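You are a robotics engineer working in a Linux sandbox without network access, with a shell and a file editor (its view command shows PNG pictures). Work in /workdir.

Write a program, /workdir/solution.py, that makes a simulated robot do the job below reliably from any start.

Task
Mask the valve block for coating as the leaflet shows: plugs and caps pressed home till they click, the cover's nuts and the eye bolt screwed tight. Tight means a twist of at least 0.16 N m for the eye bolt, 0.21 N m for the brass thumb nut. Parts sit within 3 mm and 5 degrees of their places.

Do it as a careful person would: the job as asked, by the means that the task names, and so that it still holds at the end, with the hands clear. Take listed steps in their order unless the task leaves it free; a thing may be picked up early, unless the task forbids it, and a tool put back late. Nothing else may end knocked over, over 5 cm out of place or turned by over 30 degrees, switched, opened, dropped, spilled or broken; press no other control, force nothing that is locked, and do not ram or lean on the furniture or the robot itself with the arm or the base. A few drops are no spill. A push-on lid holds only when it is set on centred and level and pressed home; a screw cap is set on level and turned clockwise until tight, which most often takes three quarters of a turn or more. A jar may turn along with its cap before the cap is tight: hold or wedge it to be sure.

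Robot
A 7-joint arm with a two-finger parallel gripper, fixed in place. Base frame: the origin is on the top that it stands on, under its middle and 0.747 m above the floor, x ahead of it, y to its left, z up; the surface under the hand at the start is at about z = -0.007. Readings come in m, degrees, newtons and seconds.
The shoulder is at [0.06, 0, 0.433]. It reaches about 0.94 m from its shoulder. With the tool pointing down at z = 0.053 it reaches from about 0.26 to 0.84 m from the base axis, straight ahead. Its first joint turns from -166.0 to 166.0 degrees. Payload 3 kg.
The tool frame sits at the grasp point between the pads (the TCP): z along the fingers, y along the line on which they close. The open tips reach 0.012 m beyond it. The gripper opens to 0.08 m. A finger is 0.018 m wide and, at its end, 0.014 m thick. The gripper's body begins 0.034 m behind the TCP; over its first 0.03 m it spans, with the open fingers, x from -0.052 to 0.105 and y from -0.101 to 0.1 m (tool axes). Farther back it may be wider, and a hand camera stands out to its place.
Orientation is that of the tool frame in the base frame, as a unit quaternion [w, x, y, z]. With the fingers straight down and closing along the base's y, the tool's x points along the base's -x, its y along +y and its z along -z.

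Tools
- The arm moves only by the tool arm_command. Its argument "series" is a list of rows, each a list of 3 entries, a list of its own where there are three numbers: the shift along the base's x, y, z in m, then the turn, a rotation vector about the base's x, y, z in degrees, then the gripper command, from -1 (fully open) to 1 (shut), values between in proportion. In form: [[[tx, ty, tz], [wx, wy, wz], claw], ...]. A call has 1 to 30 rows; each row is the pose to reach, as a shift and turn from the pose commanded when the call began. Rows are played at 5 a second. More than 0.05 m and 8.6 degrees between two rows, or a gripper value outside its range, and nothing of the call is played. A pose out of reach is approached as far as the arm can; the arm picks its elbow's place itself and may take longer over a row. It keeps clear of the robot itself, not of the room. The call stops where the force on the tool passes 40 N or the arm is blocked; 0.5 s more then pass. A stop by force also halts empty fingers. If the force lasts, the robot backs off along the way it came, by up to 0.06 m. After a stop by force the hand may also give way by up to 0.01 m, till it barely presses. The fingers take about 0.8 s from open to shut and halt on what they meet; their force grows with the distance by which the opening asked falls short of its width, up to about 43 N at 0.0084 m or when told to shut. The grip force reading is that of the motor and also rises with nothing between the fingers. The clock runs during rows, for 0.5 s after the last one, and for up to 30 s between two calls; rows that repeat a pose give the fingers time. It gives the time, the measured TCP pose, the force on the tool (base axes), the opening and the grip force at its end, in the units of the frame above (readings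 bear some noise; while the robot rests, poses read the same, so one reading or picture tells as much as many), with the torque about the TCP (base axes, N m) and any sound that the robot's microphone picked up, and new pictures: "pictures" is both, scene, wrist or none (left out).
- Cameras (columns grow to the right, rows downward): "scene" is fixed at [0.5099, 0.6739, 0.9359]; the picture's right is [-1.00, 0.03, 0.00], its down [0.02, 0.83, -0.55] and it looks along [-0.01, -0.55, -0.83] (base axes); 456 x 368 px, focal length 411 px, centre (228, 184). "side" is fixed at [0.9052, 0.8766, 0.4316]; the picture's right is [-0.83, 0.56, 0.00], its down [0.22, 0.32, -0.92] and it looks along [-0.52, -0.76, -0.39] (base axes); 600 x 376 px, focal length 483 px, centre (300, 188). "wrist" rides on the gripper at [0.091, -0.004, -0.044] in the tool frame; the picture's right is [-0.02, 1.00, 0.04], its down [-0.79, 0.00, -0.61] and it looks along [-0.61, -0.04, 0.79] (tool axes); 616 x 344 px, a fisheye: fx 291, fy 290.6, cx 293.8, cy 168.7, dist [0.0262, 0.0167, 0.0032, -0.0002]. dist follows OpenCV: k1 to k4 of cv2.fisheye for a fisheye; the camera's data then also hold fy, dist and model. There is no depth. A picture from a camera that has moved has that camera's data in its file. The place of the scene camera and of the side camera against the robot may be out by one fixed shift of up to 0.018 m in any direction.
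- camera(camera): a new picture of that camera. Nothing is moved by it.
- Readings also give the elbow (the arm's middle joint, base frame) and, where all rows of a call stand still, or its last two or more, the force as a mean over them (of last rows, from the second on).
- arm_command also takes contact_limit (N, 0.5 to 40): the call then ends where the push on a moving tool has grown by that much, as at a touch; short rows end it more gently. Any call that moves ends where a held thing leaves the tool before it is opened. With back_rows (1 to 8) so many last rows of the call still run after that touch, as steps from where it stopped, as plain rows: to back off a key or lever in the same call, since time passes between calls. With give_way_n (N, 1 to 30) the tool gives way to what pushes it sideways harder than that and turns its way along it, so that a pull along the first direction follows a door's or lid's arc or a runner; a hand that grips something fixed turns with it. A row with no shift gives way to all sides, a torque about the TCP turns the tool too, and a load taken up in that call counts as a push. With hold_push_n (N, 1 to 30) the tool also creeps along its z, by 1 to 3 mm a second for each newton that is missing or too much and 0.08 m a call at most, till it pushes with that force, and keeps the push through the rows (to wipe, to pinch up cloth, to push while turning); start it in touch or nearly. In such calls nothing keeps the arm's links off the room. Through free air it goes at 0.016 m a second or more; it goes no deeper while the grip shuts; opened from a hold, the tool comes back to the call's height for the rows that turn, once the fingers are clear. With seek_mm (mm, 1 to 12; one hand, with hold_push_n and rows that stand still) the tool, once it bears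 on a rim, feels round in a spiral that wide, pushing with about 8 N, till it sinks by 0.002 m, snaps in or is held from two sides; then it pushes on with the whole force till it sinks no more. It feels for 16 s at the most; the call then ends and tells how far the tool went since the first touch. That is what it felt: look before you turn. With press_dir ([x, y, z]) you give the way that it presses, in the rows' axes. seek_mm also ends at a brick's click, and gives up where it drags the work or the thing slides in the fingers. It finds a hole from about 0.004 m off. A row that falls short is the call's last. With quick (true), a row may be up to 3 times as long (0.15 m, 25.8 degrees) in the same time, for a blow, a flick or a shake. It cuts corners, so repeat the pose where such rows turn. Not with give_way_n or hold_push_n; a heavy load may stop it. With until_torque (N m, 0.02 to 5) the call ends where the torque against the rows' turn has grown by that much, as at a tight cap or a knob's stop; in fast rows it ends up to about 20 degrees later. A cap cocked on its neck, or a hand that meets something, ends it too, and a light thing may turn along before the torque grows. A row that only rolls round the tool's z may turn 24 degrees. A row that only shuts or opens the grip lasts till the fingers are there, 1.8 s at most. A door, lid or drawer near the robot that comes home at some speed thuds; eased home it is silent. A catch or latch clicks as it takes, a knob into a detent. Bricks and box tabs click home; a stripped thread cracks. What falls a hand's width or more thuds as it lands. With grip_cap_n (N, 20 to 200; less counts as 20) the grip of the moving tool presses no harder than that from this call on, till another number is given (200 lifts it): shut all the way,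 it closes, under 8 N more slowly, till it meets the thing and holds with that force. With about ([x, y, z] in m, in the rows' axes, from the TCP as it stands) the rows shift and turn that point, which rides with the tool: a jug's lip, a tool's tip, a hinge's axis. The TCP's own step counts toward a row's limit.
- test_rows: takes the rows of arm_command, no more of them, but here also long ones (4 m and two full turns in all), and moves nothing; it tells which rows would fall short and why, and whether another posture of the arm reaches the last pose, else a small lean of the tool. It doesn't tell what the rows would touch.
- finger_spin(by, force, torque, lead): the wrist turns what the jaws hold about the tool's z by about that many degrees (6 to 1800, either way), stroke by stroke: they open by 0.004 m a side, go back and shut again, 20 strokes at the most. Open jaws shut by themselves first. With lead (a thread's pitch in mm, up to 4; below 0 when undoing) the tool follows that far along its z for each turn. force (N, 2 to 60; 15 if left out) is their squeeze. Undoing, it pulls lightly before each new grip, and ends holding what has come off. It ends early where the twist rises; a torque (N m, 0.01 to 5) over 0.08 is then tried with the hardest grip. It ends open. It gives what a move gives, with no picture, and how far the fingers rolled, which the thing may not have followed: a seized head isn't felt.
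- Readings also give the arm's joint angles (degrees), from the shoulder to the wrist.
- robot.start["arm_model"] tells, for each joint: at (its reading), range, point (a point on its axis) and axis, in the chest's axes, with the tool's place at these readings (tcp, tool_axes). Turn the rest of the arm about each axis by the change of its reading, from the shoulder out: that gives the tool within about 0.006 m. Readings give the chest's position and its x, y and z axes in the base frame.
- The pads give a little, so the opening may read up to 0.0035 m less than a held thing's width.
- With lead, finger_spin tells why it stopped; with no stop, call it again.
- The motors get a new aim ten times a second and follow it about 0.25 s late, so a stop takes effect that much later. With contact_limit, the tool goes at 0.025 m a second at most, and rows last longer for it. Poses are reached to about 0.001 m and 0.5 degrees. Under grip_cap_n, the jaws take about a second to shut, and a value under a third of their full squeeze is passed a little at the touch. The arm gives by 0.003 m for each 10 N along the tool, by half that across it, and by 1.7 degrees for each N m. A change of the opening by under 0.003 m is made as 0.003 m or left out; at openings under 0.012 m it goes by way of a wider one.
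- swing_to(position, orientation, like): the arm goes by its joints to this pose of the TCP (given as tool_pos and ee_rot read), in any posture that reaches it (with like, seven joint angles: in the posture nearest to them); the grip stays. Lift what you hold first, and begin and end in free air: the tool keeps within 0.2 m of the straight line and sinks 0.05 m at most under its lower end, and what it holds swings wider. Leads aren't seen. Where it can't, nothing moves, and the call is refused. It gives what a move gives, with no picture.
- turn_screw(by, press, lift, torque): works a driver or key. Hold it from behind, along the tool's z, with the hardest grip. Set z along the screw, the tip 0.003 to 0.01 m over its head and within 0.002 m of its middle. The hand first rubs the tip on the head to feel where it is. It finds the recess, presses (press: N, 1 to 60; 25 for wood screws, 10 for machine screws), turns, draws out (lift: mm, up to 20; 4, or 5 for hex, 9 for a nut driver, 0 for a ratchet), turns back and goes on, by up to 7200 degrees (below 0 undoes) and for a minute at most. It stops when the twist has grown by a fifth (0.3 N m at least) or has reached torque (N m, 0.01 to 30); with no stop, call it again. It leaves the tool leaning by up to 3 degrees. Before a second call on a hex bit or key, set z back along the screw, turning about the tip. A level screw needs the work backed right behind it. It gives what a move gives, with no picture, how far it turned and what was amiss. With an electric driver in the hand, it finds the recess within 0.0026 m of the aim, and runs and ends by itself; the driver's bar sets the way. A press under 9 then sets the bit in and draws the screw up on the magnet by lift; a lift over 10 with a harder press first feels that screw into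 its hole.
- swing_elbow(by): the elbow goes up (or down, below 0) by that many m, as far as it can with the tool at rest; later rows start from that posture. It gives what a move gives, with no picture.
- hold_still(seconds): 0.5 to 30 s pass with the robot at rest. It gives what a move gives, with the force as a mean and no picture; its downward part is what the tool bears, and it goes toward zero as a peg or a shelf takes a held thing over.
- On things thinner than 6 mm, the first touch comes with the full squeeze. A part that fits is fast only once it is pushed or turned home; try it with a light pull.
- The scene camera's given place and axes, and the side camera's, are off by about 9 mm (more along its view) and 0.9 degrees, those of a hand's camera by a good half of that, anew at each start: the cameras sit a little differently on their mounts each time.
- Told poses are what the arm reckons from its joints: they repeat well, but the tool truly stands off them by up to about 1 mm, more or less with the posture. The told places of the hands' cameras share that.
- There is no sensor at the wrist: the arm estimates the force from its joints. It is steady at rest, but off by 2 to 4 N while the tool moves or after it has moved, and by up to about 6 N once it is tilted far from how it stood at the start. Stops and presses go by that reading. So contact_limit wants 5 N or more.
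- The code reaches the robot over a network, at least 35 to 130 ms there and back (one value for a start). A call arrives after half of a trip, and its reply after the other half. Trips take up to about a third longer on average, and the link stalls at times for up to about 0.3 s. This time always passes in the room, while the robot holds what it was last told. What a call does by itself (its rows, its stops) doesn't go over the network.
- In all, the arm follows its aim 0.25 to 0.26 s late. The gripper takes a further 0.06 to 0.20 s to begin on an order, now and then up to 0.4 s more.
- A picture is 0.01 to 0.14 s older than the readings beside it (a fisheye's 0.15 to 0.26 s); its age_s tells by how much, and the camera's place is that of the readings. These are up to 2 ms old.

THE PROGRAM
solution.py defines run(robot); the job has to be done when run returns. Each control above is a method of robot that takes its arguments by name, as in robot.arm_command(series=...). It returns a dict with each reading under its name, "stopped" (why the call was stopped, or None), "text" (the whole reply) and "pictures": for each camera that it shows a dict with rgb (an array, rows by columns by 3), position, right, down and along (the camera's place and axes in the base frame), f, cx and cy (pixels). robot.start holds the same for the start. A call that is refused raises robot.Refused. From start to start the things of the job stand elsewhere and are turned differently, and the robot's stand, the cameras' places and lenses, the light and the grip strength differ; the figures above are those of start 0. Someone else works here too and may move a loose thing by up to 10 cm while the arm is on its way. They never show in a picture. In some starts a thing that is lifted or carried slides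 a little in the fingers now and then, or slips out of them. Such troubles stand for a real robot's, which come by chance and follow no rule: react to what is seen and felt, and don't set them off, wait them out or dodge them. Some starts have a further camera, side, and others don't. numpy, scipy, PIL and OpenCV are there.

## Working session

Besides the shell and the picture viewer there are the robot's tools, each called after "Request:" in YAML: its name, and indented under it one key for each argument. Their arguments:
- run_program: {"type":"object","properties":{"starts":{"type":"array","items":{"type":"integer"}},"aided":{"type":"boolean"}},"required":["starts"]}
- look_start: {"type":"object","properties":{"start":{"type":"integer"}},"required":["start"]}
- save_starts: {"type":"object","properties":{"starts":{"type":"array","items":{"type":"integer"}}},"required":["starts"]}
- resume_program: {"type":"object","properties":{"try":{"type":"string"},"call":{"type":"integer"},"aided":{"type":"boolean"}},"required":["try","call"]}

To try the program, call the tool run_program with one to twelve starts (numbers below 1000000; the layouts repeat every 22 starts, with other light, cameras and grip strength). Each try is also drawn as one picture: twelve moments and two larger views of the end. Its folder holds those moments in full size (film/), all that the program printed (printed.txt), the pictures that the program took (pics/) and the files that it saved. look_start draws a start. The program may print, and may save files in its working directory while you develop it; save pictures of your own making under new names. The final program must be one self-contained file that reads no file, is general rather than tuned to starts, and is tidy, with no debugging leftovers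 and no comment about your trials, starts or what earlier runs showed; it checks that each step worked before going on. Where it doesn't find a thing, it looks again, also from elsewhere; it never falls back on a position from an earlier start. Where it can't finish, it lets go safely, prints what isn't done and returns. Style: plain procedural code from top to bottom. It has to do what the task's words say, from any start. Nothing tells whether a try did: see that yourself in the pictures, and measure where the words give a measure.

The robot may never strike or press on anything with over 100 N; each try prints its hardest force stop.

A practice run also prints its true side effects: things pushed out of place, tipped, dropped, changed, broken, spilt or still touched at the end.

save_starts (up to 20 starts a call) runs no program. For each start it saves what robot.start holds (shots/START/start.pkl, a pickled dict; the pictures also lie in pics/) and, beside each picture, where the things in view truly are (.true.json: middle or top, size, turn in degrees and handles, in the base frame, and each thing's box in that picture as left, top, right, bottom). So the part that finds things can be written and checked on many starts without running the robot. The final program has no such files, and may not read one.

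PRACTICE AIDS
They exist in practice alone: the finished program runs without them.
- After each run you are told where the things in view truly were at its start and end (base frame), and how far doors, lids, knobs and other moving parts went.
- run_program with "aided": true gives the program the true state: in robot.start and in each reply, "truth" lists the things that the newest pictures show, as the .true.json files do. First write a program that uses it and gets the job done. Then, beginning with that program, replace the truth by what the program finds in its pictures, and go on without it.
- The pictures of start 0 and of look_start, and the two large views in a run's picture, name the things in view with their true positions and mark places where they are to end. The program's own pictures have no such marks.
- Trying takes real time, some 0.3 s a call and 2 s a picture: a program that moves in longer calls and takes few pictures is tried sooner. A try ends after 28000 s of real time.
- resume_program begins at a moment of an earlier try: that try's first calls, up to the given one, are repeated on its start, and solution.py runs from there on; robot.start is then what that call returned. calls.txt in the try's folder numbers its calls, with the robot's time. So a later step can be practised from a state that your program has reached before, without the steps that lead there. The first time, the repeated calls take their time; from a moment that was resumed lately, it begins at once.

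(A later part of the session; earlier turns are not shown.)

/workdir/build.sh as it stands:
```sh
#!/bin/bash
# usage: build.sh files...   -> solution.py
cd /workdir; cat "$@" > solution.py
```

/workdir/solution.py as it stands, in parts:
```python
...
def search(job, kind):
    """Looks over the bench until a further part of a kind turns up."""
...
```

```bash
cd /workdir && diff -r src good/src052 | grep -c '^[<>]'; ./build.sh src/*.py && cat > lint.py <<'EOF'
import ast,re,builtins,symtable
s=open('/workdir/solution.py').read(); t=ast.parse(s)
top=set()
for n in t.body:
    if isinstance(n,(ast.FunctionDef,ast.ClassDef)): 
        if n.name in top: print('dup',n.name)
        top.add(n.name)
    elif isinstance(n,ast.Assign):
        for x in n.targets:
            for y in ast.walk(x):
                if isinstance(y,ast.Name): top.add(y.id)
    elif isinstance(n,(ast.Import,ast.ImportFrom)):
        for a in n.names: top.add((a.asname or a.name).split('.')[0])
loads=[n.id for n in ast.walk(t) if isinstance(n,ast.Name) and isinstance(n.ctx,ast.Load)]
print('unused top',[n for n in top if n not in loads])
def walk(tb):
    for y in tb.get_symbols():
        if y.is_global() and y.get_name() not in top and not hasattr(builtins,y.get_name()): print('undefined',tb.get_name(),y.get_name())
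    for c in tb.get_children(): walk(c)
walk(symtable.symtable(s,'s','exec'))
for f in t.body:
    if isinstance(f,ast.FunctionDef):
        st={n.id for n in ast.walk(f) if isinstance(n,ast.Name) and isinstance(n.ctx,ast.Store)}|{a.arg for a in f.args.args}
        ld={n.id for n in ast.walk(f) if isinstance(n,ast.Name) and isinstance(n.ctx,ast.Load)}
        u=st-ld-{'_'}
        if u: print('unused local',f.name,u)
        sh=st&top
        if sh: print('shadows',f.name,sh)
attrs_set=set(re.findall(r'(\w+)=',s))|{n.attr for n in ast.walk(t) if isinstance(n,ast.Attribute) and isinstance(n.ctx,ast.Store)}
attrs_get={n.attr for n in ast.walk(t) if isinstance(n,ast.Attribute) and isinstance(n.ctx,ast.Load)}
print('set never read',sorted(attrs_set-attrs_get-set(loads)))
print('long',[(i+1,len(l)) for i,l in enumerate(s.split('\n')) if len(l)>120])
print('words',[(i+1,l.strip()[:90]) for i,l in enumerate(s.split('\n')) if re.search(r'open\(|pickle|truth|debug|TODO|start \d|layout|trial|earlier run|print\(',l)])
EOF
python3 lint.py
```

```text
27
unused top ['run']
undefined top solid
undefined top _
undefined top x
undefined top y
shadows sample {'padded'}
shadows look_at {'rise'}
shadows pattern_sum {'padded'}
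shadows measure_hole {'search'}
shadows sight_holes {'search'}
unused local keep_patch {'count'}
shadows block_by_holes {'search'}
shadows hand_gaps {'rise'}
shadows free_spots {'rise'}
shadows way_to_lay {'pick'}
set never read ['atol', 'contact_limit', 'default', 'endpoint', 'f_scale', 'fatol', 'grip_cap_n', 'hold_push_n', 'indexing', 'indices', 'initial_simplex', 'keepdims', 'key', 'lead', 'like', 'loss', 'maxfev', 'method', 'minlength', 'orientation', 'position', 'press_dir', 'rcond', 'return_predecessors', 'reverse', 'seconds', 'seek_mm', 'series', 'torque', 'until_torque', 'xatol']
long [(1190, 121), (1561, 123)]
words [(692, 'trials = level_grid(middle, search, max(pixel * 0.7, search / 10)).reshape(-1, 1, 3)'), (693, 'outside, inside = (sample(light, project(view, trials + spokes[::2] * (radius + k * pixel)'), (694, 'middle = trials[np.tanh(outside - inside).mean(1).argmax(), 0]'), (791, 'trials = [(bearing(job.block[:, 0]) + yaw, size) for yaw in range(-72, 73, 6) for size in '), (792, 'scores = np.array([contrast(x, y, yaw, size, 0.02) for yaw, size in trials])'), (794, 'found = [x[i], y[i], *trials[k]]'), (1184, 'trials = []'), (1190, 'trials.append((overlap(crops, pieces, resting_pose(job, kind, x, y, yaw, tilt, floor)), x,'), (1191, 'trials.sort(reverse=True)'), (1192, 'starts += trials[:1] + [trial for trial in trials if abs(wrapped(trial[3] - trials[0][3]))'), (1529, 'trials = np.array(list(product((0, 180), pitches, (0, -10, 10), [0])))'), (1531, 'grips = [(trial, *shifting_grip(job, part, corners, *trial)) for trial in trials]'), (1532, 'trials, poses, openings, costs = map(np.array, zip(*(grip for grip in grips if grip[3] < n'), (1537, 'roomiest = trials[np.argsort(-hand_gaps(job, obstacles(job, part), poses, openings))[:25]]'), (1538, 'trials = job.chance.normal(np.repeat(roomiest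, 30, 0), [5, 4, 4, 0.25])'), (1539, 'trials[:, 2:] = np.clip(trials[:, 2:], [-14, -1], [14, 1])'), (1541, 'trials = np.array(list(product(range(0, 360, 15), pitches, (0, -10, 10), (0, -0.5, 0.5, -1'), (2202, "print(f'While freeing the hand: {trouble}.')"), (2218, "print(f'Trying again, since {trouble}.')"), (2229, "print(f'Looking over the bench again, since {trouble}.')"), (2247, 'print(f\'Stopped, since {trouble}. Not fitted: {", ".join(seat.kind for seat in job.seats) '), (2254, "print(f'The hand stays where it is, since {trouble}.')")]
```

```bash
cd /workdir && cat src/a_head.py src/e_moves.py; sed -n 1,84p src/h_parts.py
```

```text
"""Mask the valve block: plugs, stud caps, flange cover, thumb nuts and eye bolt.

Lengths are in metres and angles in degrees. A pose is a 4 x 4 matrix in the base frame.
All that is known of the robot and the bench is kept in one record, `job`.
"""
from itertools import islice, product

import cv2
import numpy as np
from scipy import ndimage
from scipy.optimize import least_squares, minimize
from scipy.sparse.csgraph import dijkstra
from scipy.spatial import ConvexHull
from scipy.spatial.transform import Rotation

UP = np.array([0.0, 0.0, 1.0])


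class Record:
    """Named values that belong together."""

    def __init__(self, **values):
        vars(self).update(values)


class Trouble(Exception):
    """A step did not work out; the text tells what was seen or felt."""


class TimeUp(Exception):
    """The job has taken so long that further tries are pointless."""


# ---------------------------------------------------------------- geometry

def unit(v):
    v = np.asarray(v, float)
    return v / (np.linalg.norm(v, axis=-1, keepdims=True) + 1e-12)


def length(v):
    return np.linalg.norm(v, axis=-1)


def angle_between(a, b):
    return np.degrees(np.arccos(np.clip(np.sum(unit(a) * unit(b), -1), -1, 1)))


def bearing(v):
    return np.degrees(np.arctan2(v[1], v[0]))


def wrapped(angle, period=360):
    return (angle + period / 2) % period - period / 2


def turn(axis, angle):
    """Rotation matrices about the axis 'x', 'y' or 'z'; the angle may be an array."""
    i = 'xyz'.index(axis)
    j, k = (i + 1) % 3, (i + 2) % 3
    c, s = np.cos(np.radians(angle)), np.sin(np.radians(angle))
    R = np.zeros(np.shape(angle) + (3, 3))
    R[..., i, i], R[..., j, j], R[..., k, k], R[..., k, j], R[..., j, k] = 1, c, c, s, -s
    return R


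def turn_by(vector):
    return Rotation.from_rotvec(vector, degrees=True).as_matrix()


def turn_vector(R):
    return Rotation.from_matrix(R).as_rotvec(degrees=True)


def turn_onto(a, b):
    """The shortest rotation that takes direction a to direction b."""
    return turn_by(unit(np.cross(a, b)) * angle_between(a, b))


def pose(R=np.eye(3), at=(0, 0, 0)):
    T = np.zeros(np.broadcast_shapes(np.shape(R)[:-2], np.shape(at)[:-1]) + (4, 4))
    T[..., :3, :3], T[..., :3, 3], T[..., 3, 3] = R, at, 1
    return T


def shifted(T, by):
    return pose(T[..., :3, :3], T[..., :3, 3] + by)


def inverse(T):
    return np.linalg.inv(T)


def to_base(T, points):
    return np.asarray(points) @ T[:3, :3].T + T[:3, 3]


def to_local(T, points):
    return (np.asarray(points) - T[:3, 3]) @ T[:3, :3]


def box(T, low, high):
    """A box between two corners that are given in the frame T."""
    low, high = np.array(low, float), np.array(high, float)
    return Record(T=pose(T[:3, :3], to_base(T, (low + high) / 2)), half=np.abs(high - low) / 2)


def box_distance(solid, points):
    d = np.abs(to_local(solid.T, points)) - solid.half
    return length(np.maximum(d, 0)) + np.minimum(d.max(-1), 0)


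def box_skin(solid, step):
    """Points on the faces of a box, at most `step` apart."""
    ticks = [np.linspace(-1, 1, int(np.ceil(2 * h / step)) + 1) for h in solid.half]
    grid = np.stack(np.meshgrid(*ticks), -1).reshape(-1, 3)
    return to_base(solid.T, grid[np.abs(grid).max(1) == 1] * solid.half)


def tool_turn(heading, pitch=0.0, lean=0.0):
    """Tool axes. The hand camera faces `heading`; a positive pitch swings the fingers that way."""
    return turn('z', heading) @ turn('x', lean) @ turn('y', 180.0 - np.asarray(pitch))


# ---------------------------------------------------------------- moving and looking

def take_readings(job, reply):
    w, x, y, z = reply['ee_rot']
    job.tool = pose(Rotation.from_quat([x, y, z, w]).as_matrix(), reply['tool_pos'])
    job.q, job.opening = np.array(reply['joint angles'], float), reply['opening']
    job.squeeze, job.time = reply['gripper_force'], reply['time_s']


def call(job, control, aim=None, **arguments):
    """Works one control of the robot and takes over its readings; `aim` is the pose that it commands."""
    if job.time > job.deadline:
        raise TimeUp('the time is up')
    try:
        reply = getattr(job.robot, control)(**arguments)
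    except job.robot.Refused as refusal:
        raise Trouble(f'the robot refused {control}: {refusal}') from refusal
    take_readings(job, reply)
    job.aim = job.tool if reply['stopped'] or 'hold_push_n' in arguments else job.aim if aim is None else aim
    job.clicked = job.clicked or any(word in str(reply.get('heard')) for word in ('snap', 'click'))
    return reply


def move(job, T, step=0.02, **options):
    """Takes the tool straight to a pose, with at most that step in each row."""
    shift, spin = T[:3, 3] - job.aim[:3, 3], turn_vector(T[:3, :3] @ job.aim[:3, :3].T)
    count = min(int(max(length(shift) / step, length(spin) / 6)) + 1, 30)
    rows = [[(k / count * shift).tolist(), (k / count * spin).tolist(), job.claw] for k in range(1, count + 1)]
    return call(job, 'arm_command', T, series=rows, **options)


def approach(job, T):
    """Goes to a pose close to the work, slowly enough to stop at a touch."""
    reply = move(job, T, 0.005, contact_limit=10)
    if length(T[:3, 3] - job.tool[:3, 3]) > (0.002 if reply['stopped'] else 0.004):
        raise Trouble(f'a move ended short: {reply["stopped"] or "the hand is held back"}')


def stay(job, rows, **options):
    return call(job, 'arm_command', series=[[[0, 0, 0], [0, 0, 0], job.claw]] * rows, **options)


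def set_fingers(job, opening, force=200):
    job.claw = float(np.clip(1 - 2 * opening / FULL_OPENING, -1, 1))
    return stay(job, 2, grip_cap_n=force)


def swing(job, a, b, T):
    """Takes the joints straight from posture a to posture b, which has the tool at T. It goes in
    parts where they turn far or the tool would swing wide, and in plain rows close to the stand."""
    line = np.array([arm_chain(a + share * (b - a))[0][:3, 3] for share in np.linspace(0, 1, 9)])
    wide = length(line - np.linspace(line[0], line[-1], 9)).max() > 0.14
    reply, (x, y, z, w) = None, Rotation.from_matrix(T[:3, :3]).as_quat().tolist()
    if not wide and line[:, 2].min() > line[[0, -1], 2].min() - 0.035 and np.abs(b - a).max() < 130:
        try:
            reply = call(job, 'swing_to', T, position=T[:3, 3].tolist(), orientation=[w, x, y, z], like=b.tolist())
        except Trouble:
            if np.abs(b - a).max() < 12:
                reply = move(job, T, 0.01, contact_limit=15)
    if reply is None:
        swing(job, a, (a + b) / 2, arm_chain((a + b) / 2)[0])
        swing(job, (a + b) / 2, b, T)
    elif reply['stopped']:
        raise Trouble(f'a swing ended short: {reply["stopped"]}')


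def travel(job, T, q):
    """Takes the tool through free space to a pose, in the posture q."""
    job.goal, stops = q, route(job, q)
    if stops is None:
        raise Trouble('no free way leads there')
    for stop in stops[:-1]:
        swing(job, job.q, stop, arm_chain(stop)[0])
    swing(job, job.q, q, T)


def look(job):
    """A picture from the hand camera, once the arm has come to rest."""
    call(job, 'hold_still', seconds=0.5)
    view = make_view(job.robot.camera(camera='wrist')['pictures']['wrist'])
    view.T = view.told @ job.camera_fix
    blank_hand(view, job.mount @ job.camera_fix, job.opening, 5 if job.calibrated else 25)
    return view


def in_sight(eye, point, solids):
    line = point + unit(eye - point) * np.arange(0.012, length(eye - point), 0.006)[:, None]
    return all(box_distance(solid, line).min() > 0.004 for solid in solids)


def look_at(job, point, distance, sides=UP, facing=None):
    """Looks at a point from about that far and, as nearly as the arm can, from one of the given sides."""
    mount, solids = job.mount @ job.camera_fix, obstacles(job)
    heading, pitch, lean, rise, far = (v.ravel() for v in np.meshgrid(
        np.arange(0, 360, 20.0), [-60, -40, -20, 0, 20], [-20, 0, 20], [-0.2, 0.05], [1, 1.4, 2], indexing='ij'))
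    R = tool_turn(heading, pitch, lean)
    sight = np.einsum('nij,nj->ni', R @ mount[:3, :3], unit(np.c_[0 * rise, rise, 0 * rise + 1]))
    eyes = point - sight * distance * far[:, None]
    poses = pose(R, eyes - R @ mount[:3, 3])
    astray = angle_between(-sight[:, None], np.reshape(sides, (-1, 3))).min(1)
    costs = (astray / 25) ** 2 + 3 * (far - 1) + np.abs(lean) / 150
    if facing is not None:
        costs += (wrapped(heading - facing) / 40) ** 2
    chosen = np.argsort(costs)[:600]
    screens = [solid for solid in (job.leaflet, job.holder, *STAND) if solid]
    for way in reachable(job, poses[chosen], costs[chosen]):
        if in_sight(eyes[chosen[way.index]], point, screens) and clearance(job, way.q, solids) > 0.02:
            travel(job, way.T, way.q)
            return look(job)
    raise Trouble('there is no place to look from')


# ---------------------------------------------------------------- the parts

def lathe(*rings):
    """A convex round piece from its rings, each as radius and height in mm."""
    return np.vstack([circle(radius, 24) + UP * height for radius, height in rings]) / 1000


def plug(colour, tip, stem, flange, lying):
    pieces = [lathe((tip, 0), (stem - 0.4, 3), (stem, 12)), lathe((flange, 12), (flange, 15)),
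              lathe((5.5, 15), (5.5, 33))]
    return Record(colour=colour, pieces=pieces, tilts=lying + (0, 180))


def ring_pieces(radius, thickness, height):
    section = circle(thickness, 10) + [radius, 0, 0]
    return [(np.vstack([section @ turn('y', a), section @ turn('y', a + 20)]) + UP * height) / 1000
            for a in range(0, 360, 20)]


# A part's frame has z along its axis as fitted, from its lowest point. It can rest at the given
# tilts of that axis from the upright; it then leans about its x.
KINDS = {
    'red': plug('red', 6.5, 9.3, 12.5, (90, 111, 72)),
    'blue': plug('blue', 4.2, 6.5, 9.5, (102.5, 72)),
    'green': plug('green', 2.2, 4.4, 7.5, (96, 72)),
    'cap': Record(colour='yellow', tilts=(90, 0, 180), pieces=[lathe((7.7, 0), (7.7, 23.3), (6, 25))]),
    'nut': Record(colour='yellow', tilts=(0, 90, 180),
                  pieces=[lathe((8, 0), (8, 5)), lathe((12.6, 5), (12.6, 17))]),
    'eye bolt': Record(colour='grey', tilts=(101,), pieces=[
        lathe((3.4, 0), (3.4, 12)), lathe((9.5, 12), (9.5, 16)), *ring_pieces(12.3, 4.2, 32.5)]),
    'cover': Record(colour='grey', tilts=(0,),
                    pieces=[box_skin(box(pose(), (-0.022, -0.05, 0), (0.022, 0.05, 0.013)), 0.013)]),
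}
HUES = {'red': (1.0, -0.2), 'blue': (-0.42, 0.47), 'green': (-0.54, -0.47), 'yellow': (0.28, -1.08),
        'grey': (0.04, 0.01)}
# The areas in square mm that the parts may show to a camera. From afar, a nut passes for a cap.
AREAS = {'red': (280, 1400), 'blue': (120, 900), 'green': (110, 900), 'cap': (130, 1300),
         'eye bolt': (300, 1600), 'cover': (2200, 6500)}
SURROUND = np.vstack([circle(0.06), circle(0.08)])


def shape(job, kind):
    return [job.size * piece for piece in KINDS[kind].pieces]


def height_of(job, kind):
    return np.vstack(shape(job, kind))[:, 2].max()


def look_alike(a, b):
    return a == b or {a, b} == {'cap', 'nut'}


def is_fitted(job, part):
    return part.seat is not None and part.seat not in job.seats


def part_boxes(job, part):
    if part.T is None:
        reach = 0.056 if part.kind == 'cover' else 0.028 if part.kind == 'eye bolt' else 0.017
        return [box(pose(at=part.at), (-reach, -reach, -0.01), (reach, reach, 0.018))]
    pieces = shape(job, part.kind)
    pieces = pieces[:2] + [np.vstack(pieces[2:])] if len(pieces) > 3 else pieces
    return [box(part.T, piece.min(0), piece.max(0)) for piece in pieces]


def hue_of(log):
    """Red and blue against green."""
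    return log[..., ::2] - log[..., 1:2]


def colour_share(job, hue, colour, ground):
    """About 1 where a hue is that colour's, and 0 or less where it is the ground's or another part's."""
    own = np.array(job.hues[colour])
    others = [ground] + [other for name, other in job.hues.items() if name != colour]
    return np.min([(hue - other) @ (own - other) / length(own - other) ** 2 for other in others], 0)


def learn_ground(job, views):
    """The hues of the bench and of the block in this light."""
    rim = to_base(job.block, circle(1, 60) * [0.19, 0.12, 0] - UP * BLOCK[2])
    top = to_base(job.block, circle(1, 30) * [0.06, 0.05, 0])
    for name, points in (('bench', rim), ('grey', top)):
        seen = [hue_of(sample(view.log, project(view, points)))[sample(view.free, project(view, points)) > 0.99]
```

```bash
cd /workdir && cat src/k_grasp.py src/lz_draw.py
```

```text
# ---------------------------------------------------------------- choosing grasps

HOVER = 0.04
PLAY = 0.016
LEAST_GAP = 0.0008


def grip_width(job, kind):
    return job.size * {'cap': 0.0154, 'nut': 0.0265, 'eye bolt': 0.034, 'cover': 0.044}.get(kind, 0.011)


def tilt_of(T):
    return angle_between(T[:3, 2], UP)


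def grasp(job, kind, slant, spin=0):
    """The tool's pose in a part's frame: the fingers come in at `slant` to its axis and close across it,
    with the camera on the side of the part's lower end."""
    ahead = TIP * np.cos(np.radians(slant)) + 0.009 * abs(np.sin(np.radians(slant)))
    height = ahead + {'cap': 0.008, 'nut': 0.003, 'cover': 0.002}.get(kind, job.size * 0.015 + 0.0015)
    if kind == 'eye bolt':
        height = job.size * 0.0325 + (0.009 if spin % 180 else 0.002)
    return pose(turn('z', spin - 90) @ turn('y', 180 - slant), UP * height)


def off_floor(job, T, opening):
    """A grasp, raised if the fingertips would meet the face below."""
    tips = to_base(T, [(x, y, TIP) for x in (-0.009, 0.009) for y in (-0.014 - opening / 2, 0.014 + opening / 2)])
    return shifted(T, UP * max(floor_under(job, T[:3, 3]) + 0.001 - tips[:, 2].min(), 0))


def hand_gaps(job, solids, poses, openings):
    """The least gap that the hand leaves as it sinks into each of the poses; -1 where it is out of reach."""
    gaps = np.full(len(poses), -1.0)
    for i in np.unique(postures(job, poses)[0]):
        gaps[i] = hand_clearance(job, poses[i], openings[i], solids)
        for rise in (HOVER, HOVER / 2) if gaps[i] > -0.005 else ():
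            gaps[i] = min(gaps[i], hand_clearance(job, shifted(poses[i], UP * rise), openings[i], solids))
    return gaps


def from_overhead(job, part, poses, opening, costs=0, least=LEAST_GAP):
    """Yields those of the poses that the hand can sink into from above, the roomiest and easiest first."""
    poses = np.reshape(poses, (-1, 4, 4))
    openings = np.zeros(len(poses)) + opening
    gaps = hand_gaps(job, obstacles(job, part), poses, openings)
    usable = np.flatnonzero(gaps > least)
    for way in reachable(job, poses[usable], (costs + 0.002 / np.maximum(gaps, 1e-4))[usable]):
        way.index = usable[way.index]
        way.opening, way.above = openings[way.index], shifted(way.T, UP * HOVER)
        way.q = nearest_posture(job, way.above, way.q)
        if way.q is not None:
            yield way


def first(ways):
    return next(ways, None)


def seat_pose(job, seat):
    return job.block @ pose(at=job.size * seat.at)


def way_to_seat(job, part, seat, in_hand, least=LEAST_GAP):
    """The best tool pose that has a part in its seat, when it is held like that, or None."""
    spins = np.arange(0, 360, 180 if part.kind == 'cover' else 7.5)
    poses = seat_pose(job, seat) @ pose(turn('z', spins)) @ inverse(in_hand)
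    return first(from_overhead(job, part, poses, grip_width(job, part.kind) + PLAY / 2, 0, least))


def needs_turning(kind, T):
    """Whether a part has to be turned over on the bench first. Caps and nuts are fitted from upright."""
    return tilt_of(T) > (20 if kind in ('cap', 'nut') else 150)


def is_taken_flat(kind, T):
    return kind == 'eye bolt' and tilt_of(T) < 20


def opening_for(job, kind, T):
    return (0.009 if is_taken_flat(kind, T) else grip_width(job, kind)) + PLAY + 0.01 * (tilt_of(T) > 150)


def turning_grasps(job, kind, T):
    """Grasps that slant so far that the hand can tip a part towards upright, and their costs."""
    lying, found = tilt_of(T) < 150, []
    at = to_base(T, UP * (0.0175 if lying else 0.008))
    for pitch, cost in ((-52, 0), (-45, 0.3), (30, 0), (23, 0.5)):
        for heading in [90 * np.sign(pitch)] if lying else range(0, 360, 30):
            tool = pose(tool_turn(bearing(T[:, 0]) + heading, pitch), at)
            found.append((inverse(T) @ off_floor(job, tool, opening_for(job, kind, T)), cost))
    return found


def fitting_grasps(job, part, T, seat):
    """The grasps (in its frame) by which a part that lies at T could go to its seat, or be turned
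    over if it needs that, and their costs."""
    tilt, opening, found = tilt_of(T), opening_for(job, part.kind, T), []
    if needs_turning(part.kind, T):
        return turning_grasps(job, part.kind, T)
    if tilt < 20:
        spins = {'cover': (0, 180), 'eye bolt': (90, 270)}.get(part.kind, range(0, 360, 30))
        for slant in (0, -20, 20, -40):
            way = way_to_seat(job, part, seat, inverse(grasp(job, part.kind, slant)))
            found += [(grasp(job, part.kind, slant, spin), way.cost + abs(slant) / 10) for spin in spins if way]
    else:
        for pitch in (35, 42, 48, 53):
            held = grasp(job, part.kind, tilt - pitch)
            held[1, 3] = (off_floor(job, T @ held, opening) - T @ held)[2, 3] / T[2, 1]
            way = way_to_seat(job, part, seat, inverse(held))
            found += [(held, way.cost)] if way else []
    return found


def way_to_fit(job, part, seat):
    """The best way to take a part by one of its fitting grasps, or None."""
    grasps = fitting_grasps(job, part, part.T, seat)
    return first(from_overhead(job, part, [part.T @ held for held, _ in grasps],
                               opening_for(job, part.kind, part.T), np.array([cost for _, cost in grasps])))


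def shifting_grip(job, part, corners, skew, pitch, lean, offset):
    """A grip on a part that is only to be laid elsewhere: the tool's pose, the opening and the cost.
    `skew` is its heading against the part's length, `offset` its place along that heading, from -1 to 1."""
    heading, lying = bearing(part.T[:, 0]) - 90 + skew, 20 < tilt_of(part.T) < 150
    askew = abs(wrapped(skew, 180)) if lying or part.kind == 'cover' else 0
    at, (along, across, _) = part.at, turn('z', heading).T
    if askew < 20 and part.kind not in ('cap', 'nut', 'cover') and tilt_of(part.T) < 150:
        at = to_base(part.T, UP * job.size * (0.0325 if part.kind == 'eye bolt' else 0.026))
    reach = 0.035 if part.kind == 'cover' and askew < 40 else 0.014 if lying and askew < 20 else 0.008
    at = at + offset * reach * along
    between = np.r_[0, (corners[np.abs((corners - at) @ along) < 0.016] - at) @ across]
    at, opening = at + across * (between.max() + between.min()) / 2, np.ptp(between) + 0.008 + abs(lean) / 5000
    cost = abs(pitch) / 60 + (abs(lean) + min(askew, 110 - askew)) / 15 + 2 * offset ** 2
    T = off_floor(job, pose(tool_turn(heading, pitch, lean), at), opening)
    pads = to_base(T, [[(x, y * np.ptp(between), TIP) for x in (-0.009, 0.009)] for y in (-0.5, 0.5)])
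    both_hold = pads[..., 2].min(1).max() < part.at[2] + 0.001
    return T, opening, cost if opening < FULL_OPENING and both_hold else np.inf


def way_to_shift(job, part):
    """The best way to take a part just to lay it elsewhere, or None. Square grips are tried first,
    then others, and last such as lie close to the roomiest of these."""
    corners, pitches = to_base(part.T, np.vstack(shape(job, part.kind))), (-53, -45, -30, -15, 0, 10, 20, 30)
    trials = np.array(list(product((0, 180), pitches, (0, -10, 10), [0])))
    for stage in range(6):
        grips = [(trial, *shifting_grip(job, part, corners, *trial)) for trial in trials]
        trials, poses, openings, costs = map(np.array, zip(*(grip for grip in grips if grip[3] < np.inf)))
        way = first(from_overhead(job, part, poses, openings, costs))
        if way and (stage or way.cost < 3.5):
            return way
        if stage:
            roomiest = trials[np.argsort(-hand_gaps(job, obstacles(job, part), poses, openings))[:25]]
            trials = job.chance.normal(np.repeat(roomiest, 30, 0), [5, 4, 4, 0.25])
            trials[:, 2:] = np.clip(trials[:, 2:], [-14, -1], [14, 1])
        else:
            trials = np.array(list(product(range(0, 360, 15), pitches, (0, -10, 10), (0, -0.5, 0.5, -1, 1))))
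    return None


def righted(job):
    """The tool's turn that has the held part as nearly upright as the bench allows."""
    turns = tool_turn(0, np.arange(-60, 45))
    load = np.vstack([to_base(job.in_hand, np.vstack(shape(job, job.held.kind))), FINGER_SKIN])
    turns = turns[(turns[:, 2] @ HAND_SKIN.T).min(1) > (turns[:, 2] @ load.T).min(1) + 0.005]
    return turns[np.argmax(turns[:, 2] @ job.in_hand[:3, 2])]


def free_spots(job, part):
    """Places on the bench with room around them, the handiest first."""
    grid = level_grid(np.r_[job.middle[:2], job.bench], 0.42, 0.02).reshape(-1, 3)
    gaps = [box_distance(solid, grid + UP * rise) for solid in obstacles(job, part) for rise in (0.01, 0.08)]
    gap = np.min(gaps + [depth_inside(job.worktop, grid) + 0.045], 0)
    cost = 0.1 / np.maximum(gap, 1e-3) + ((length(grid[:, :2]) - 0.52) / 0.22) ** 2
    spots = []
    for i in np.argsort(cost):
        if gap[i] > height_of(job, part.kind) and len(spots) < 18 and all(length(grid[i] - spot) > 0.05 for spot in spots):
            spots.append(grid[i])
    return spots


def way_to_lay(job, seat=None):
    """Where to lay the held part down; if a seat is given, so that it can be fitted from there."""
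    part, opening = job.held, job.opening + PLAY
    load = to_base(job.in_hand, np.vstack(shape(job, part.kind)))
    height = 0.0005 - (np.vstack([load, finger_skin(opening)]) @ job.rest_turn[2]).min()
    turns, spots = turn('z', np.arange(0, 360, 20)) @ job.rest_turn, free_spots(job, part)
    lays = [pose(turns, spot + UP * height) for spot in spots]
    grasps = fitting_grasps(job, part, lays[0][0] @ job.in_hand, seat)[:4] if seat and lays else []
    for k in range(0, len(lays) if grasps else 0, 3):
        some = np.vstack(lays[k:k + 3])
        picks = [T @ job.in_hand @ held for T in some for held, _ in grasps]
        costs = np.tile([cost for _, cost in grasps], len(some))
        for pick in from_overhead(job, part, picks, opening, costs):
            way = first(from_overhead(job, part, some[pick.index // len(grasps)], opening))
            if way:
                return way
    for poses in lays:
        way = first(from_overhead(job, part, poses, opening))
        if way:
            return way
    raise Trouble('there is no free place on the bench')


# ---------------------------------------------------------------- sliding the block and the holder

PUSH_GAP = 0.004


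def stand_gap(job, block, places):
    """How far places in the block's frame are from under the robot's stand."""
    return box_distance(padded(STAND[0], UP), to_base(block, job.size * np.array(places))).min()


def room_to_work(job, block):
    """The room, up to 0.022 m, that the stand leaves the hand as it turns over the studs or holds the cover."""
    return min(stand_gap(job, block, STUD_PLACES) - 0.04, stand_gap(job, block, (-0.2, 0, 0)), 0.022)


def displacement(job, block):
    """How far the block is from its first place, as a share of what is allowed."""
    change = inverse(job.first_block) @ block
    return max(length(change[:3, 3]) / 0.05, abs(bearing(change[:, 0])) / 30)


def block_holds(job):
    """Yields where the TCP can take the block along and in which direction, both in the block's frame,
    and whether it grips there. It grips a bare stud, or pushes on a side of the block or the fastened cover."""
    for seat in job.seats:
        if seat.kind in ('cap', 'nut') and all(part.seat is not seat for part in job.parts):
            for direction in circle(1, 24):
                yield job.size * np.r_[seat.at[:2], 0.022], direction, True
    for outward in circle(1, 4):
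        yield outward * (job.size * BLOCK / 2 + PUSH_GAP + 0.009) + UP * 0.005, -outward, False
    if not job.seats:
        yield np.array([job.size * FLANGE[1][0] + PUSH_GAP + 0.009, 0, 0.02]), np.array([-1, 0, 0]), False


def block_moves(job, merit):
    """Yields the ways to slide the block that raise its merit."""
    skin = to_local(job.block, box_skin(block_body(job), 0.04))
    loose = np.reshape([part.at for part in job.parts if not on_block(job, part.at)], (-1, 3))
    for (at, direction, grips), far in product(block_holds(job), np.arange(0.01, 0.125, 0.01)):
        lever, by = at * [1, 1, 0], far * direction
        R = turn_by(np.degrees(np.cross(lever, by)) / (lever @ lever + (BLOCK[0] / 2) ** 2))
        after = job.block @ pose(R, lever + by - R @ lever)
        if all(box_distance(solid, to_base(after, skin)).min() > 0.008 for solid in (job.leaflet, job.holder)):
            jostled = np.all(np.abs(to_local(after, loose)) < job.size * BLOCK / 2 + 0.02, 1).sum()
            gain = merit(after) - merit(job.block) - 0.15 * far - 0.005 * jostled
            if gain > 0:
                yield Record(gain=gain, at=to_base(job.block, at), grips=grips, after=after,
                             by=job.block[:3, :3] @ (by if grips else by + PUSH_GAP * direction))


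def drag(job, way, by, grips):
    """Takes a large thing along over the bench, in a grip or ahead of the open fingers."""
    set_fingers(job, way.opening)
    travel(job, way.above, way.q)
    approach(job, way.T)
    set_fingers(job, 0 if grips else way.opening)
    move(job, shifted(way.T, by), 0.004)
    set_fingers(job, way.opening)
    move(job, shifted(job.tool, -0.003 * unit(by)))
    rise(job)


def nudge_holder(job, part):
    """Slides the holder a little away from a part that it towers over, once at most; gives whether it did."""
    holder, by = job.holder, 0.03 * unit((job.holder.T[:3, 3] - part.at) * [1, 1, 0])
    if job.nudged or holder.half[2] < 0.03 or box_distance(holder, part.at) > 0.09:
        return False
    top = to_base(holder.T, UP * (holder.half[2] - 0.006))
    way = first(from_overhead(job, None, pose(tool_turn(bearing(holder.T[:, 0]) + np.array([0, 180]), 0), top), 0.055))
    job.nudged = way is not None and all(box_distance(solid, box_skin(holder, 0.02) + by).min() > 0.005
                                         for solid in (block_body(job), job.leaflet, *STAND))
    if job.nudged:
        drag(job, way, by, True)
        holder.T = shifted(holder.T, by)
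    return job.nudged


def draw_block(job, merit):
    """Slides the block to where its merit, a function of its pose that counts in metres, is highest."""
    turned, pitch = (v.ravel() for v in np.meshgrid(np.arange(0, 360, 15.0), [0, -20, -40]))
    solids = STAND + [padded(job.leaflet, 0.015), job.holder]
    for plan in sorted(block_moves(job, merit), key=lambda plan: -plan.gain)[:40]:
        holds = pose(tool_turn(bearing(plan.by) + turned, pitch), plan.at)
        usable = hand_gaps(job, solids, shifted(holds, plan.by), [0.028] * len(holds)) > 0.004
        usable &= plan.grips | (turned % 180 == 0)
        costs = np.abs(wrapped(turned + 90, 180)) / 45 - pitch / 40
        way = first(from_overhead(job, None, holds[usable], 0.028, costs[usable]))
        if way:
            drag(job, way, plan.by, plan.grips)
            place_block(job, plan.after)
            return check_block(job)
    raise Trouble('the block cannot be slid to a better place')


def put_block_back(job):
    """Draws the block back towards its first place, but not so far that its parts meet the stand."""
    def merit(block):
        return min(0.05 * (1 - displacement(job, block)), stand_gap(job, block, STUD_PLACES) - 0.016)

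    for _ in range(4):
        if displacement(job, job.block) > 0.9:
            draw_block(job, merit)
    if displacement(job, job.block) > 1:
        raise Trouble('the block is not back in its place')
```

```bash
cd /workdir && cat src/b_pictures.py src/f_block.py src/g_around.py
```

```text
# ---------------------------------------------------------------- pictures

def make_view(picture):
    """A picture with its lens data; `told` is the camera pose as given and `T` as corrected."""
    axes = np.stack([picture['right'], picture['down'], picture['along']], 1)
    told = pose(Rotation.from_matrix(axes).as_matrix(), picture['position'])
    rgb = np.asarray(picture['rgb'], np.float32)
    return Record(rgb=rgb, log=np.log(cv2.GaussianBlur(rgb, (0, 0), 0.6) + 8), told=told, T=told,
                  focal=np.array([picture['f'], picture.get('fy', picture['f'])]),
                  centre=np.array([picture['cx'], picture['cy']]) - 0.5,
                  fisheye=picture['dist'] if picture.get('model') == 'fisheye' else None,
                  free=np.ones(rgb.shape[:2], np.float32), holes=[], pixels=np.zeros((0, 2)))


def lens_radius(view, off_axis):
    if view.fisheye is None:
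        return np.tan(np.minimum(off_axis, 1.5))
    return off_axis * np.polyval(np.r_[view.fisheye[::-1], 1], np.minimum(off_axis, 1.5) ** 2)


def project(view, points):
    """The pixels (column, row) at which points of the base frame are seen."""
    c = to_local(view.T, points)
    across = length(c[..., :2]) + 1e-12
    gain = lens_radius(view, np.arctan2(across, c[..., 2])) / across
    return view.centre + view.focal * c[..., :2] * gain[..., None]


def rays(view, pixels):
    """The directions in the base frame along which pixels look."""
    flat = (np.asarray(pixels, float) - view.centre) / view.focal
    table = np.linspace(0, 1.5, 1500)
    off_axis = np.interp(length(flat), lens_radius(view, table), table)[..., None]
    return np.concatenate([unit(flat) * np.sin(off_axis), np.cos(off_axis)], -1) @ view.T[:3, :3].T


def on_level(view, pixels, z):
    """Where the rays of pixels meet the level plane at height z."""
    d = rays(view, pixels)
    return view.T[:3, 3] + d * (z - view.T[2, 3]) / np.minimum(d[..., 2:], -1e-3)


def sample(image, pixels):
    """Interpolated values of an image at pixels; zero outside it."""
    flat = np.asarray(pixels, np.float32).reshape(-1, 2)
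    padded = np.pad(flat, ((0, -len(flat) % 256 + 256), (0, 0))).reshape(-1, 256, 2)
    values = cv2.remap(image, padded, None, cv2.INTER_LINEAR)
    return values.reshape((-1,) + image.shape[2:])[:len(flat)].reshape(np.shape(pixels)[:-1] + image.shape[2:])


def outline_mask(view, clouds, grow=0):
    """The pixels that convex bodies cover, each given as a cloud of points."""
    mask = np.zeros(view.rgb.shape[:2], np.uint8)
    for cloud in clouds:
        pixels = np.clip(project(view, cloud), -2000, 2000)
        cv2.fillConvexPoly(mask, cv2.convexHull(np.round(pixels * 8).astype(np.int32)), 1, shift=3)
    return grown(mask, grow)


def grown(mask, by):
    disc = cv2.getStructuringElement(cv2.MORPH_ELLIPSE, (2 * abs(by) + 1,) * 2)
    return (cv2.dilate if by > 0 else cv2.erode)(mask.astype(np.uint8), disc) > 0


def blank_hand(view, mount, opening, margin):
    """Marks what the hand hides from its own camera, and the dark corners of the lens."""
    tool = view.T @ inverse(mount)
    clouds = [(box_skin(solid, 0.02) + [0, opening / 2, 0]) * [1, side, 1]
              for solid in FINGER for side in (1, -1)]
    clouds += [np.vstack(clouds[i:i + 3:2]) for i in (2, 3)]
    clouds += [box_skin(box(pose(), (-0.02, y, -0.06), (0.02, y + 0.021, -0.034)), 0.05)
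               for y in np.arange(-0.104, 0.1, 0.021)]
    columns, rows = np.meshgrid(np.arange(view.rgb.shape[1]), np.arange(view.rgb.shape[0]))
    outer = length((np.stack([columns, rows], -1) - view.centre) / view.focal) > 0.98
    hidden = outline_mask(view, [to_base(tool, cloud) for cloud in clouds], margin)
    view.free = (~hidden & ~outer).astype(np.float32)


def level_grid(middle, reach, step):
    """A square of points around `middle`; its columns run along x and its rows along y."""
    ticks = np.arange(-round(reach / step), round(reach / step) + 1) * step
    x, y = np.meshgrid(ticks, ticks)
    return np.stack([x, y, 0 * x], -1) + middle


def from_above(view, grid):
    """The picture laid onto a level grid (log colours), and how well each point of it is seen."""
    pixels = project(view, grid)
    sight = view.T[:3, 3] - grid
    weight = grown(sample(view.free, pixels) > 0.99, -2) * (sight[..., 2] / length(sight) ** 2) ** 2
    return sample(view.log, pixels), weight.astype(np.float32)


def blurred(image, sigma):
    return cv2.GaussianBlur(image, (0, 0), sigma)


def tint(log):
    """Colour without brightness."""
    return log - log.mean(-1, keepdims=True)


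def circle(radius, count=32):
    angles = np.linspace(0, 2 * np.pi, count, endpoint=False)
    return radius * np.stack([np.cos(angles), np.sin(angles), 0 * angles], -1)


# ---------------------------------------------------------------- the valve block

# The block's frame lies in the middle of its top, x along it and away from the flange.
# All sizes of the kit are for a block 0.26 m long; job.size tells how much larger this one is.
BLOCK = np.array([0.26, 0.119, 0.0389])
HOLES = [('red', 0.0463, 0, 0.0100), ('red', 0.1124, 0, 0.0100),
         ('blue', 0.0132, 0, 0.0071), ('blue', 0.0463, 0.0389, 0.0071), ('blue', 0.0793, -0.0389, 0.0071),
         ('green', 0.0793, 0, 0.005), ('green', 0.0463, -0.0389, 0.005),
         ('eye bolt', -0.0296, 0.0038, 0.0045),
         ('open', -0.0296, -0.0408, 0.0071), ('open', 0.0793, 0.0389, 0.0071)]
HOLE_PLACES = np.array([[x, y, 0] for _, x, y, _ in HOLES])
STUDS = [('cap', x, y, 0.004, 0.0198) for x in (0.0132, 0.1123) for y in (0.0408, -0.0408)]
STUDS += [('nut', -0.0975, y, 0.003, 0.0303) for y in (0.035, -0.035)]
STUD_PLACES = np.array([[x, y, 0] for _, x, y, _, _ in STUDS])
FLANGE = ((-0.119, -0.0486, 0), (-0.0755, 0.0486, 0.0039))
# The kinds of part in the leaflet's order, each with the height of its lower end when set in and when home.
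ORDER = {'red': (-0.009, -0.0112), 'blue': (-0.009, -0.0112), 'green': (-0.009, -0.0112), 'cap': (0.003, 0),
         'cover': (0.005, 0.005), 'nut': (0.026, 0.018), 'eye bolt': (-0.0035, -0.012)}
TIGHT = {'nut': 0.21, 'eye bolt': 0.16}
# The eye bolt is first stood in a wide, open port, where the fingers can take it flat from above.
PARKING = Record(kind='eye bolt', at=HOLE_PLACES[8] - UP * 0.012, rim=0, hole=None)


def list_seats():
    """The places of the parts in their order; `rim` is the height at which a part that misses is stopped."""
    places = [(kind, x, y, 0, number) for number, (kind, x, y, _) in enumerate(HOLES)]
    places += [(kind, x, y, top, None) for kind, x, y, _, top in STUDS]
    places += [('cover', STUDS[-1][1], 0, STUDS[-1][4], None)]
    return [Record(kind=kind, at=np.array([x, y, ORDER[kind][0]]), rim=rim, hole=hole)
            for wanted in ORDER for kind, x, y, rim, hole in places if kind == wanted]


def pattern_sum(image, offsets, step):
    """For each cell of a level grid, the mean of the image at the given offsets from it."""
    cells = np.round(offsets[:, :2] / step).astype(int)
    pad = np.abs(cells).max()
    padded, (rows, columns) = np.pad(image, pad), image.shape
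    return sum(padded[pad + y:pad + y + rows, pad + x:pad + x + columns] for x, y in cells) / len(cells)


def find_block(view, middle, reach, filled=(), yaws=range(0, 360, 3)):
    """The block as a grey slab with its pattern of dark holes: (score, pose, size)."""
    step = 0.003
    grid = level_grid(middle, reach, step)
    log, weight = from_above(view, grid)
    seen = weight > 0
    if seen.mean() < 0.05:
        return 0, pose(), 1
    light, blue = log.mean(-1), blurred(log[..., 2] - log[..., 0], 1)
    dark = seen * np.clip((blurred(light, 3.5) - blurred(light, 1)) / 0.2, 0, 1)
    grey = seen * np.clip((blue - np.percentile(blue[seen], 25) - 0.06) / 0.12, 0, 1)
    holes = HOLE_PLACES[[number not in filled for number in range(len(HOLES))]]
    plain = np.array([[x, y, 0] for x in (-0.058, -0.008) for y in (-0.04, -0.02, 0.02, 0.04)])
    rim = np.array([[x, y, 0] for x in (-1, -0.5, 0, 0.5, 1) for y in (-1, 0, 1) if abs(x) == 1 or y])
    layers = ((dark, holes), (dark, plain), (grey, rim * [0.118, 0.05, 0]), (grey, rim * [0.155, 0.085, 0]))
    best = (0, pose(), 1)
    for size in (0.94, 0.98, 1.02, 1.06, 1.1):
        for yaw in yaws:
            R = turn('z', yaw)
            spots, flat, inside, outside = (pattern_sum(image, size * at @ R.T, step) for image, at in layers)
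            score = (spots - flat) * np.maximum(inside - outside, 0)
            if score.max() > best[0]:
                best = (score.max(), pose(R, grid.reshape(-1, 3)[score.argmax()]), size)
    return best


def peak_offsets(strength):
    """The place (in cells, interpolated) and height of the highest value in each row."""
    rows = np.arange(len(strength))
    at = strength[:, 1:-1].argmax(1) + 1
    before, top, after = (strength[rows, at + k] for k in (-1, 0, 1))
    return at + np.clip(0.5 * (before - after) / np.minimum(before - 2 * top + after, -1e-9), -1, 1), top


def measure_hole(view, middle, radius, search):
    """The middle of a dark round hole in a level face near `middle`, or None where none is seen."""
    pixel = length(middle - view.T[:3, 3]) / view.focal[0]
    light, spokes = np.sqrt(view.rgb.mean(-1)), circle(1, 40)
    if sample(view.free, project(view, middle + spokes * radius * 1.2)).min() < 0.99:
        return None
    trials = level_grid(middle, search, max(pixel * 0.7, search / 10)).reshape(-1, 1, 3)
    outside, inside = (sample(light, project(view, trials + spokes[::2] * (radius + k * pixel))) for k in (1.2, -1.2))
    middle = trials[np.tanh(outside - inside).mean(1).argmax(), 0]
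    across = np.arange(-12, 13) * pixel / 4
    for _ in range(2):
        profiles = sample(light, project(view, middle + spokes[:, None] * (radius + across)[:, None]))
        at, slope = peak_offsets(ndimage.gaussian_filter1d(profiles, 2.5, axis=1, order=1))
        found = across[0] + at * pixel / 4
        design, weight = np.c_[spokes[:, :2], np.ones(len(spokes))], np.clip(slope / 0.06, 0.01, 1)
        misfit = np.zeros(len(spokes))
        for _ in range(5):
            w = weight / (1 + (misfit / (0.5 * pixel)) ** 2)
            fit = np.linalg.lstsq(design * w[:, None], found * w, rcond=None)[0]
            misfit = design @ fit - found
        middle = middle + [fit[0], fit[1], 0]
    round_enough = np.mean((np.abs(misfit) < 0.7 * pixel) & (slope > 0.025)) > 0.7
    return middle if round_enough and abs(fit[2]) < 0.06 * radius + 0.6 * pixel else None


def sight_holes(job, view, search, block):
    """The empty holes that a view shows near where a pose of the block has them: their numbers and pixels."""
    found = {number: measure_hole(view, to_base(block, job.size * HOLE_PLACES[number]), job.size * hole[3], search)
             for number, hole in enumerate(HOLES) if number not in job.filled}
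    numbers = [number for number in found if found[number] is not None]
    return numbers, project(view, np.reshape([found[number] for number in numbers], (-1, 3)))


def calibrate(job, views):
    """Finds from the holes sighted in several views where the block stands, how large it is, and
    how the hand camera truly sits. Gives the typical misfit in pixels."""
    def adopt(p):
        job.camera_fix = pose(turn_by(p[:3]), p[3:6] / 1000)
        job.block, job.size = pose(turn('z', p[6]), p[7:10] / 1000), p[10] / 100
        job.bench = job.block[2, 3] - job.size * BLOCK[2]
        for view in views:
            view.T = view.told @ job.camera_fix

    def misfits(p):
        adopt(p)
        seen = [(project(view, to_base(job.block, job.size * HOLE_PLACES[view.holes])) - view.pixels).ravel()
                for view in views]
        expected = np.r_[p[:3] / 0.6, p[3:6] / 5, (job.bench + 0.005) / 0.008, (job.size - 1.02) / 0.08]
        return np.concatenate(seen + [0.2 * expected])

    start = np.r_[turn_vector(job.camera_fix[:3, :3]), 1000 * job.camera_fix[:3, 3],
                  bearing(job.block[:, 0]), 1000 * job.block[:3, 3], 100 * job.size]
    fit = least_squares(misfits, start, loss='soft_l1', f_scale=0.4)
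    fit = least_squares(misfits, fit.x, loss='cauchy', f_scale=0.5)
    return np.median(np.abs(misfits(fit.x)))


def block_body(job):
    return box(job.block, job.size * BLOCK * [-0.5, -0.5, -1], job.size * BLOCK * [0.5, 0.5, 0])


def block_fittings(job):
    """Boxes around the studs and the flange."""
    corners = [((x - radius, y - radius, 0), (x + radius, y + radius, top)) for _, x, y, radius, top in STUDS]
    return [box(job.block, *job.size * np.array(pair)) for pair in corners + [FLANGE]]


# ---------------------------------------------------------------- the leaflet and the parts' holder

LEAFLET = np.array([0.40, 0.295])
LEAFLET_SLOPE = 55
HOLDER = np.array([0.164, 0.091, 0.021])


def polish(score, start, steps, rounds=200):
    """The values near `start` with the highest score, and that score."""
    start, steps = np.array(start, float), np.array(steps, float)
    simplex = np.vstack([np.zeros(len(start)), np.eye(len(start))])
    fit = minimize(lambda p: -score(start + p * steps), simplex[0], method='Nelder-Mead',
                   options=dict(initial_simplex=simplex, maxfev=rounds, xatol=0.03, fatol=np.inf))
    return start + fit.x * steps, -fit.fun


def find_leaflet(job, views):
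    """The leaflet as a light, sloping card on the darker bench: (score, the space that it takes)."""
    maps = [np.dstack([blurred(cv2.dilate(view.log[..., 1:].mean(-1), np.ones((3, 3))), 1.5) * view.free,
                       view.free]) for view in views]
    edge = [(x, 0, 0, -1) for x in np.linspace(-0.46, 0.46, 8)]
    edge += [(x, y, 2 * x, 0) for x in (-0.5, 0.5) for y in (0.06, 0.17, 0.3, 0.5)]
    edge = np.array(edge)

    def contrast(x, y, yaw, size, band):
        flat = edge[:, :2] * LEAFLET * size + np.array([-band, band])[:, None, None] * edge[:, 2:]
        points = flat @ (turn('z', yaw) @ turn('x', LEAFLET_SLOPE))[:, :2].T
        points = points + np.stack([x, y, 0 * x + job.bench], -1)[..., None, None, :]
        total, count = 0, 0.5
        for view, image in zip(views, maps):
            light, free = np.moveaxis(sample(image, project(view, points)), -1, 0)
            seen = free.min(-2) > 0.99
            total = total + seen * np.tanh((light[..., 0, :] - light[..., 1, :]) / 0.7)
            count = count + seen
        sides = (total / count).reshape(np.shape(x) + (4, 4)).mean(-1)
        return (sides.mean(-1) + sides.min(-1)) / 2

    x, y, _ = level_grid(to_base(job.block, (0, 0.15, 0)), 0.4, 0.02).reshape(-1, 3).T
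    trials = [(bearing(job.block[:, 0]) + yaw, size) for yaw in range(-72, 73, 6) for size in (0.98, 1.07, 1.16)]
    scores = np.array([contrast(x, y, yaw, size, 0.02) for yaw, size in trials])
    k, i = np.unravel_index(scores.argmax(), scores.shape)
    found = [x[i], y[i], *trials[k]]
    for band in (0.016, 0.008):
        found, score = polish(lambda p: contrast(*p, band), found, [0.008, 0.008, 2, 0.03])
    width, height = LEAFLET * found[3]
    face = pose(turn('z', found[2]) @ turn('x', LEAFLET_SLOPE), (found[0], found[1], job.bench))
    return score, box(face, (-width / 2, 0, -0.12), (width / 2, height, 0))


def hidden_by(view, solids, grow):
    return outline_mask(view, [box_skin(solid, 0.05) for solid in solids
                               if angle_between(view.T[:3, 2], solid.T[:3, 3] - view.T[:3, 3]) < 85], grow)


def edge_slopes(view, grid, free):
    """How the picture's colour changes over a level grid: the products xx, xy, yy and a weight."""
    pixels = project(view, grid)
    log, weight = from_above(view, grid)
    log = blurred(log + 1.5 * tint(log), 0.7)
    gy, gx = np.gradient(log, axis=(0, 1))
    weight = np.sqrt(weight) * grown(sample(free, pixels) > 0.99, -2)
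    return (gx * gx).mean(-1), (gx * gy).mean(-1), (gy * gy).mean(-1), weight


def holder_guesses(job, views, frees):
    """Yields places where four edges could be the top of the holder, on any of its faces: (score, box)."""
    step, yaws, along = 0.003, np.arange(0, 180, 3), np.linspace(-0.44, 0.44, 12)[:, None]
    for order in ((0, 1, 2), (0, 2, 1), (1, 2, 0)):
        long, wide, high = job.size * HOLDER[list(order)]
        grid = level_grid(np.r_[to_base(job.block, (0.12, 0, 0))[:2], job.bench + high], 0.45, step)
        slopes = [edge_slopes(view, grid, free) for view, free in zip(views, frees)]
        weights = sum(slope[3] for slope in slopes) + 0.5
        edges, scores = {}, []
        for yaw in yaws:
            c, s = np.float32(turn('z', yaw)[:2, 0])
            edges[yaw] = 0.1 / weights
            for xx, xy, yy, weight in slopes:
                across = c * c * xx + 2 * c * s * xy + s * s * yy
                edges[yaw] += weight / weights * across / (across + 8 * (xx + yy - across) + 0.025 ** 2)
        for yaw in yaws:
            x, y, _ = turn('z', yaw).T
            ends = [pattern_sum(edges[yaw], k * long * x + along[::2] * wide * y, step) for k in (-0.5, 0.5)]
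            sides = [pattern_sum(edges[(yaw + 90) % 180], k * wide * y + along * long * x, step) for k in (-0.5, 0.5)]
            scores.append(np.prod(ends, 0) ** 0.2 * np.prod(sides, 0) ** 0.3)
        scores = np.array(scores)
        for _ in range(4):
            k, row, column = np.unravel_index(scores.argmax(), scores.shape)
            top = pose(turn('z', yaws[k]), grid[row, column])
            yield scores.max(), box(top, (-long / 2, -wide / 2, -high), (long / 2, wide / 2, 0))
            scores[:, length(grid - top[:3, 3]) < 0.03] = 0


def holder_in_view(job, view, holder):
    """How well a view shows the place of a box, and how much of its outline is an edge there; both from 0 to 1."""
    if not well_seen(view, holder.T[:3, 3]):
        return 0, 0
    crop = close_up(view, holder.T[:3, 3], 0.125)
    crop.free &= ~hidden_by(crop, [block_body(job), job.leaflet, STAND[0]], 2)
    mask = hidden_by(crop, [holder], 0)
    return crop.free[mask].mean() ** 2, outline_match(crop, mask)


def find_holder(job, views):
    """The wooden holder, by the edges of its top and by its whole outline: (score, its box)."""
    frees = [view.free * ~hidden_by(view, [block_body(job), job.leaflet, STAND[0]], 2) for view in views]
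    found = []
    for score, holder in holder_guesses(job, views, frees):
        shown, match = np.transpose([holder_in_view(job, view, holder) for view in views])
        found.append((score * (shown @ match) / (shown.sum() + 0.5), holder))
    return max(found, key=lambda pair: pair[0])
```

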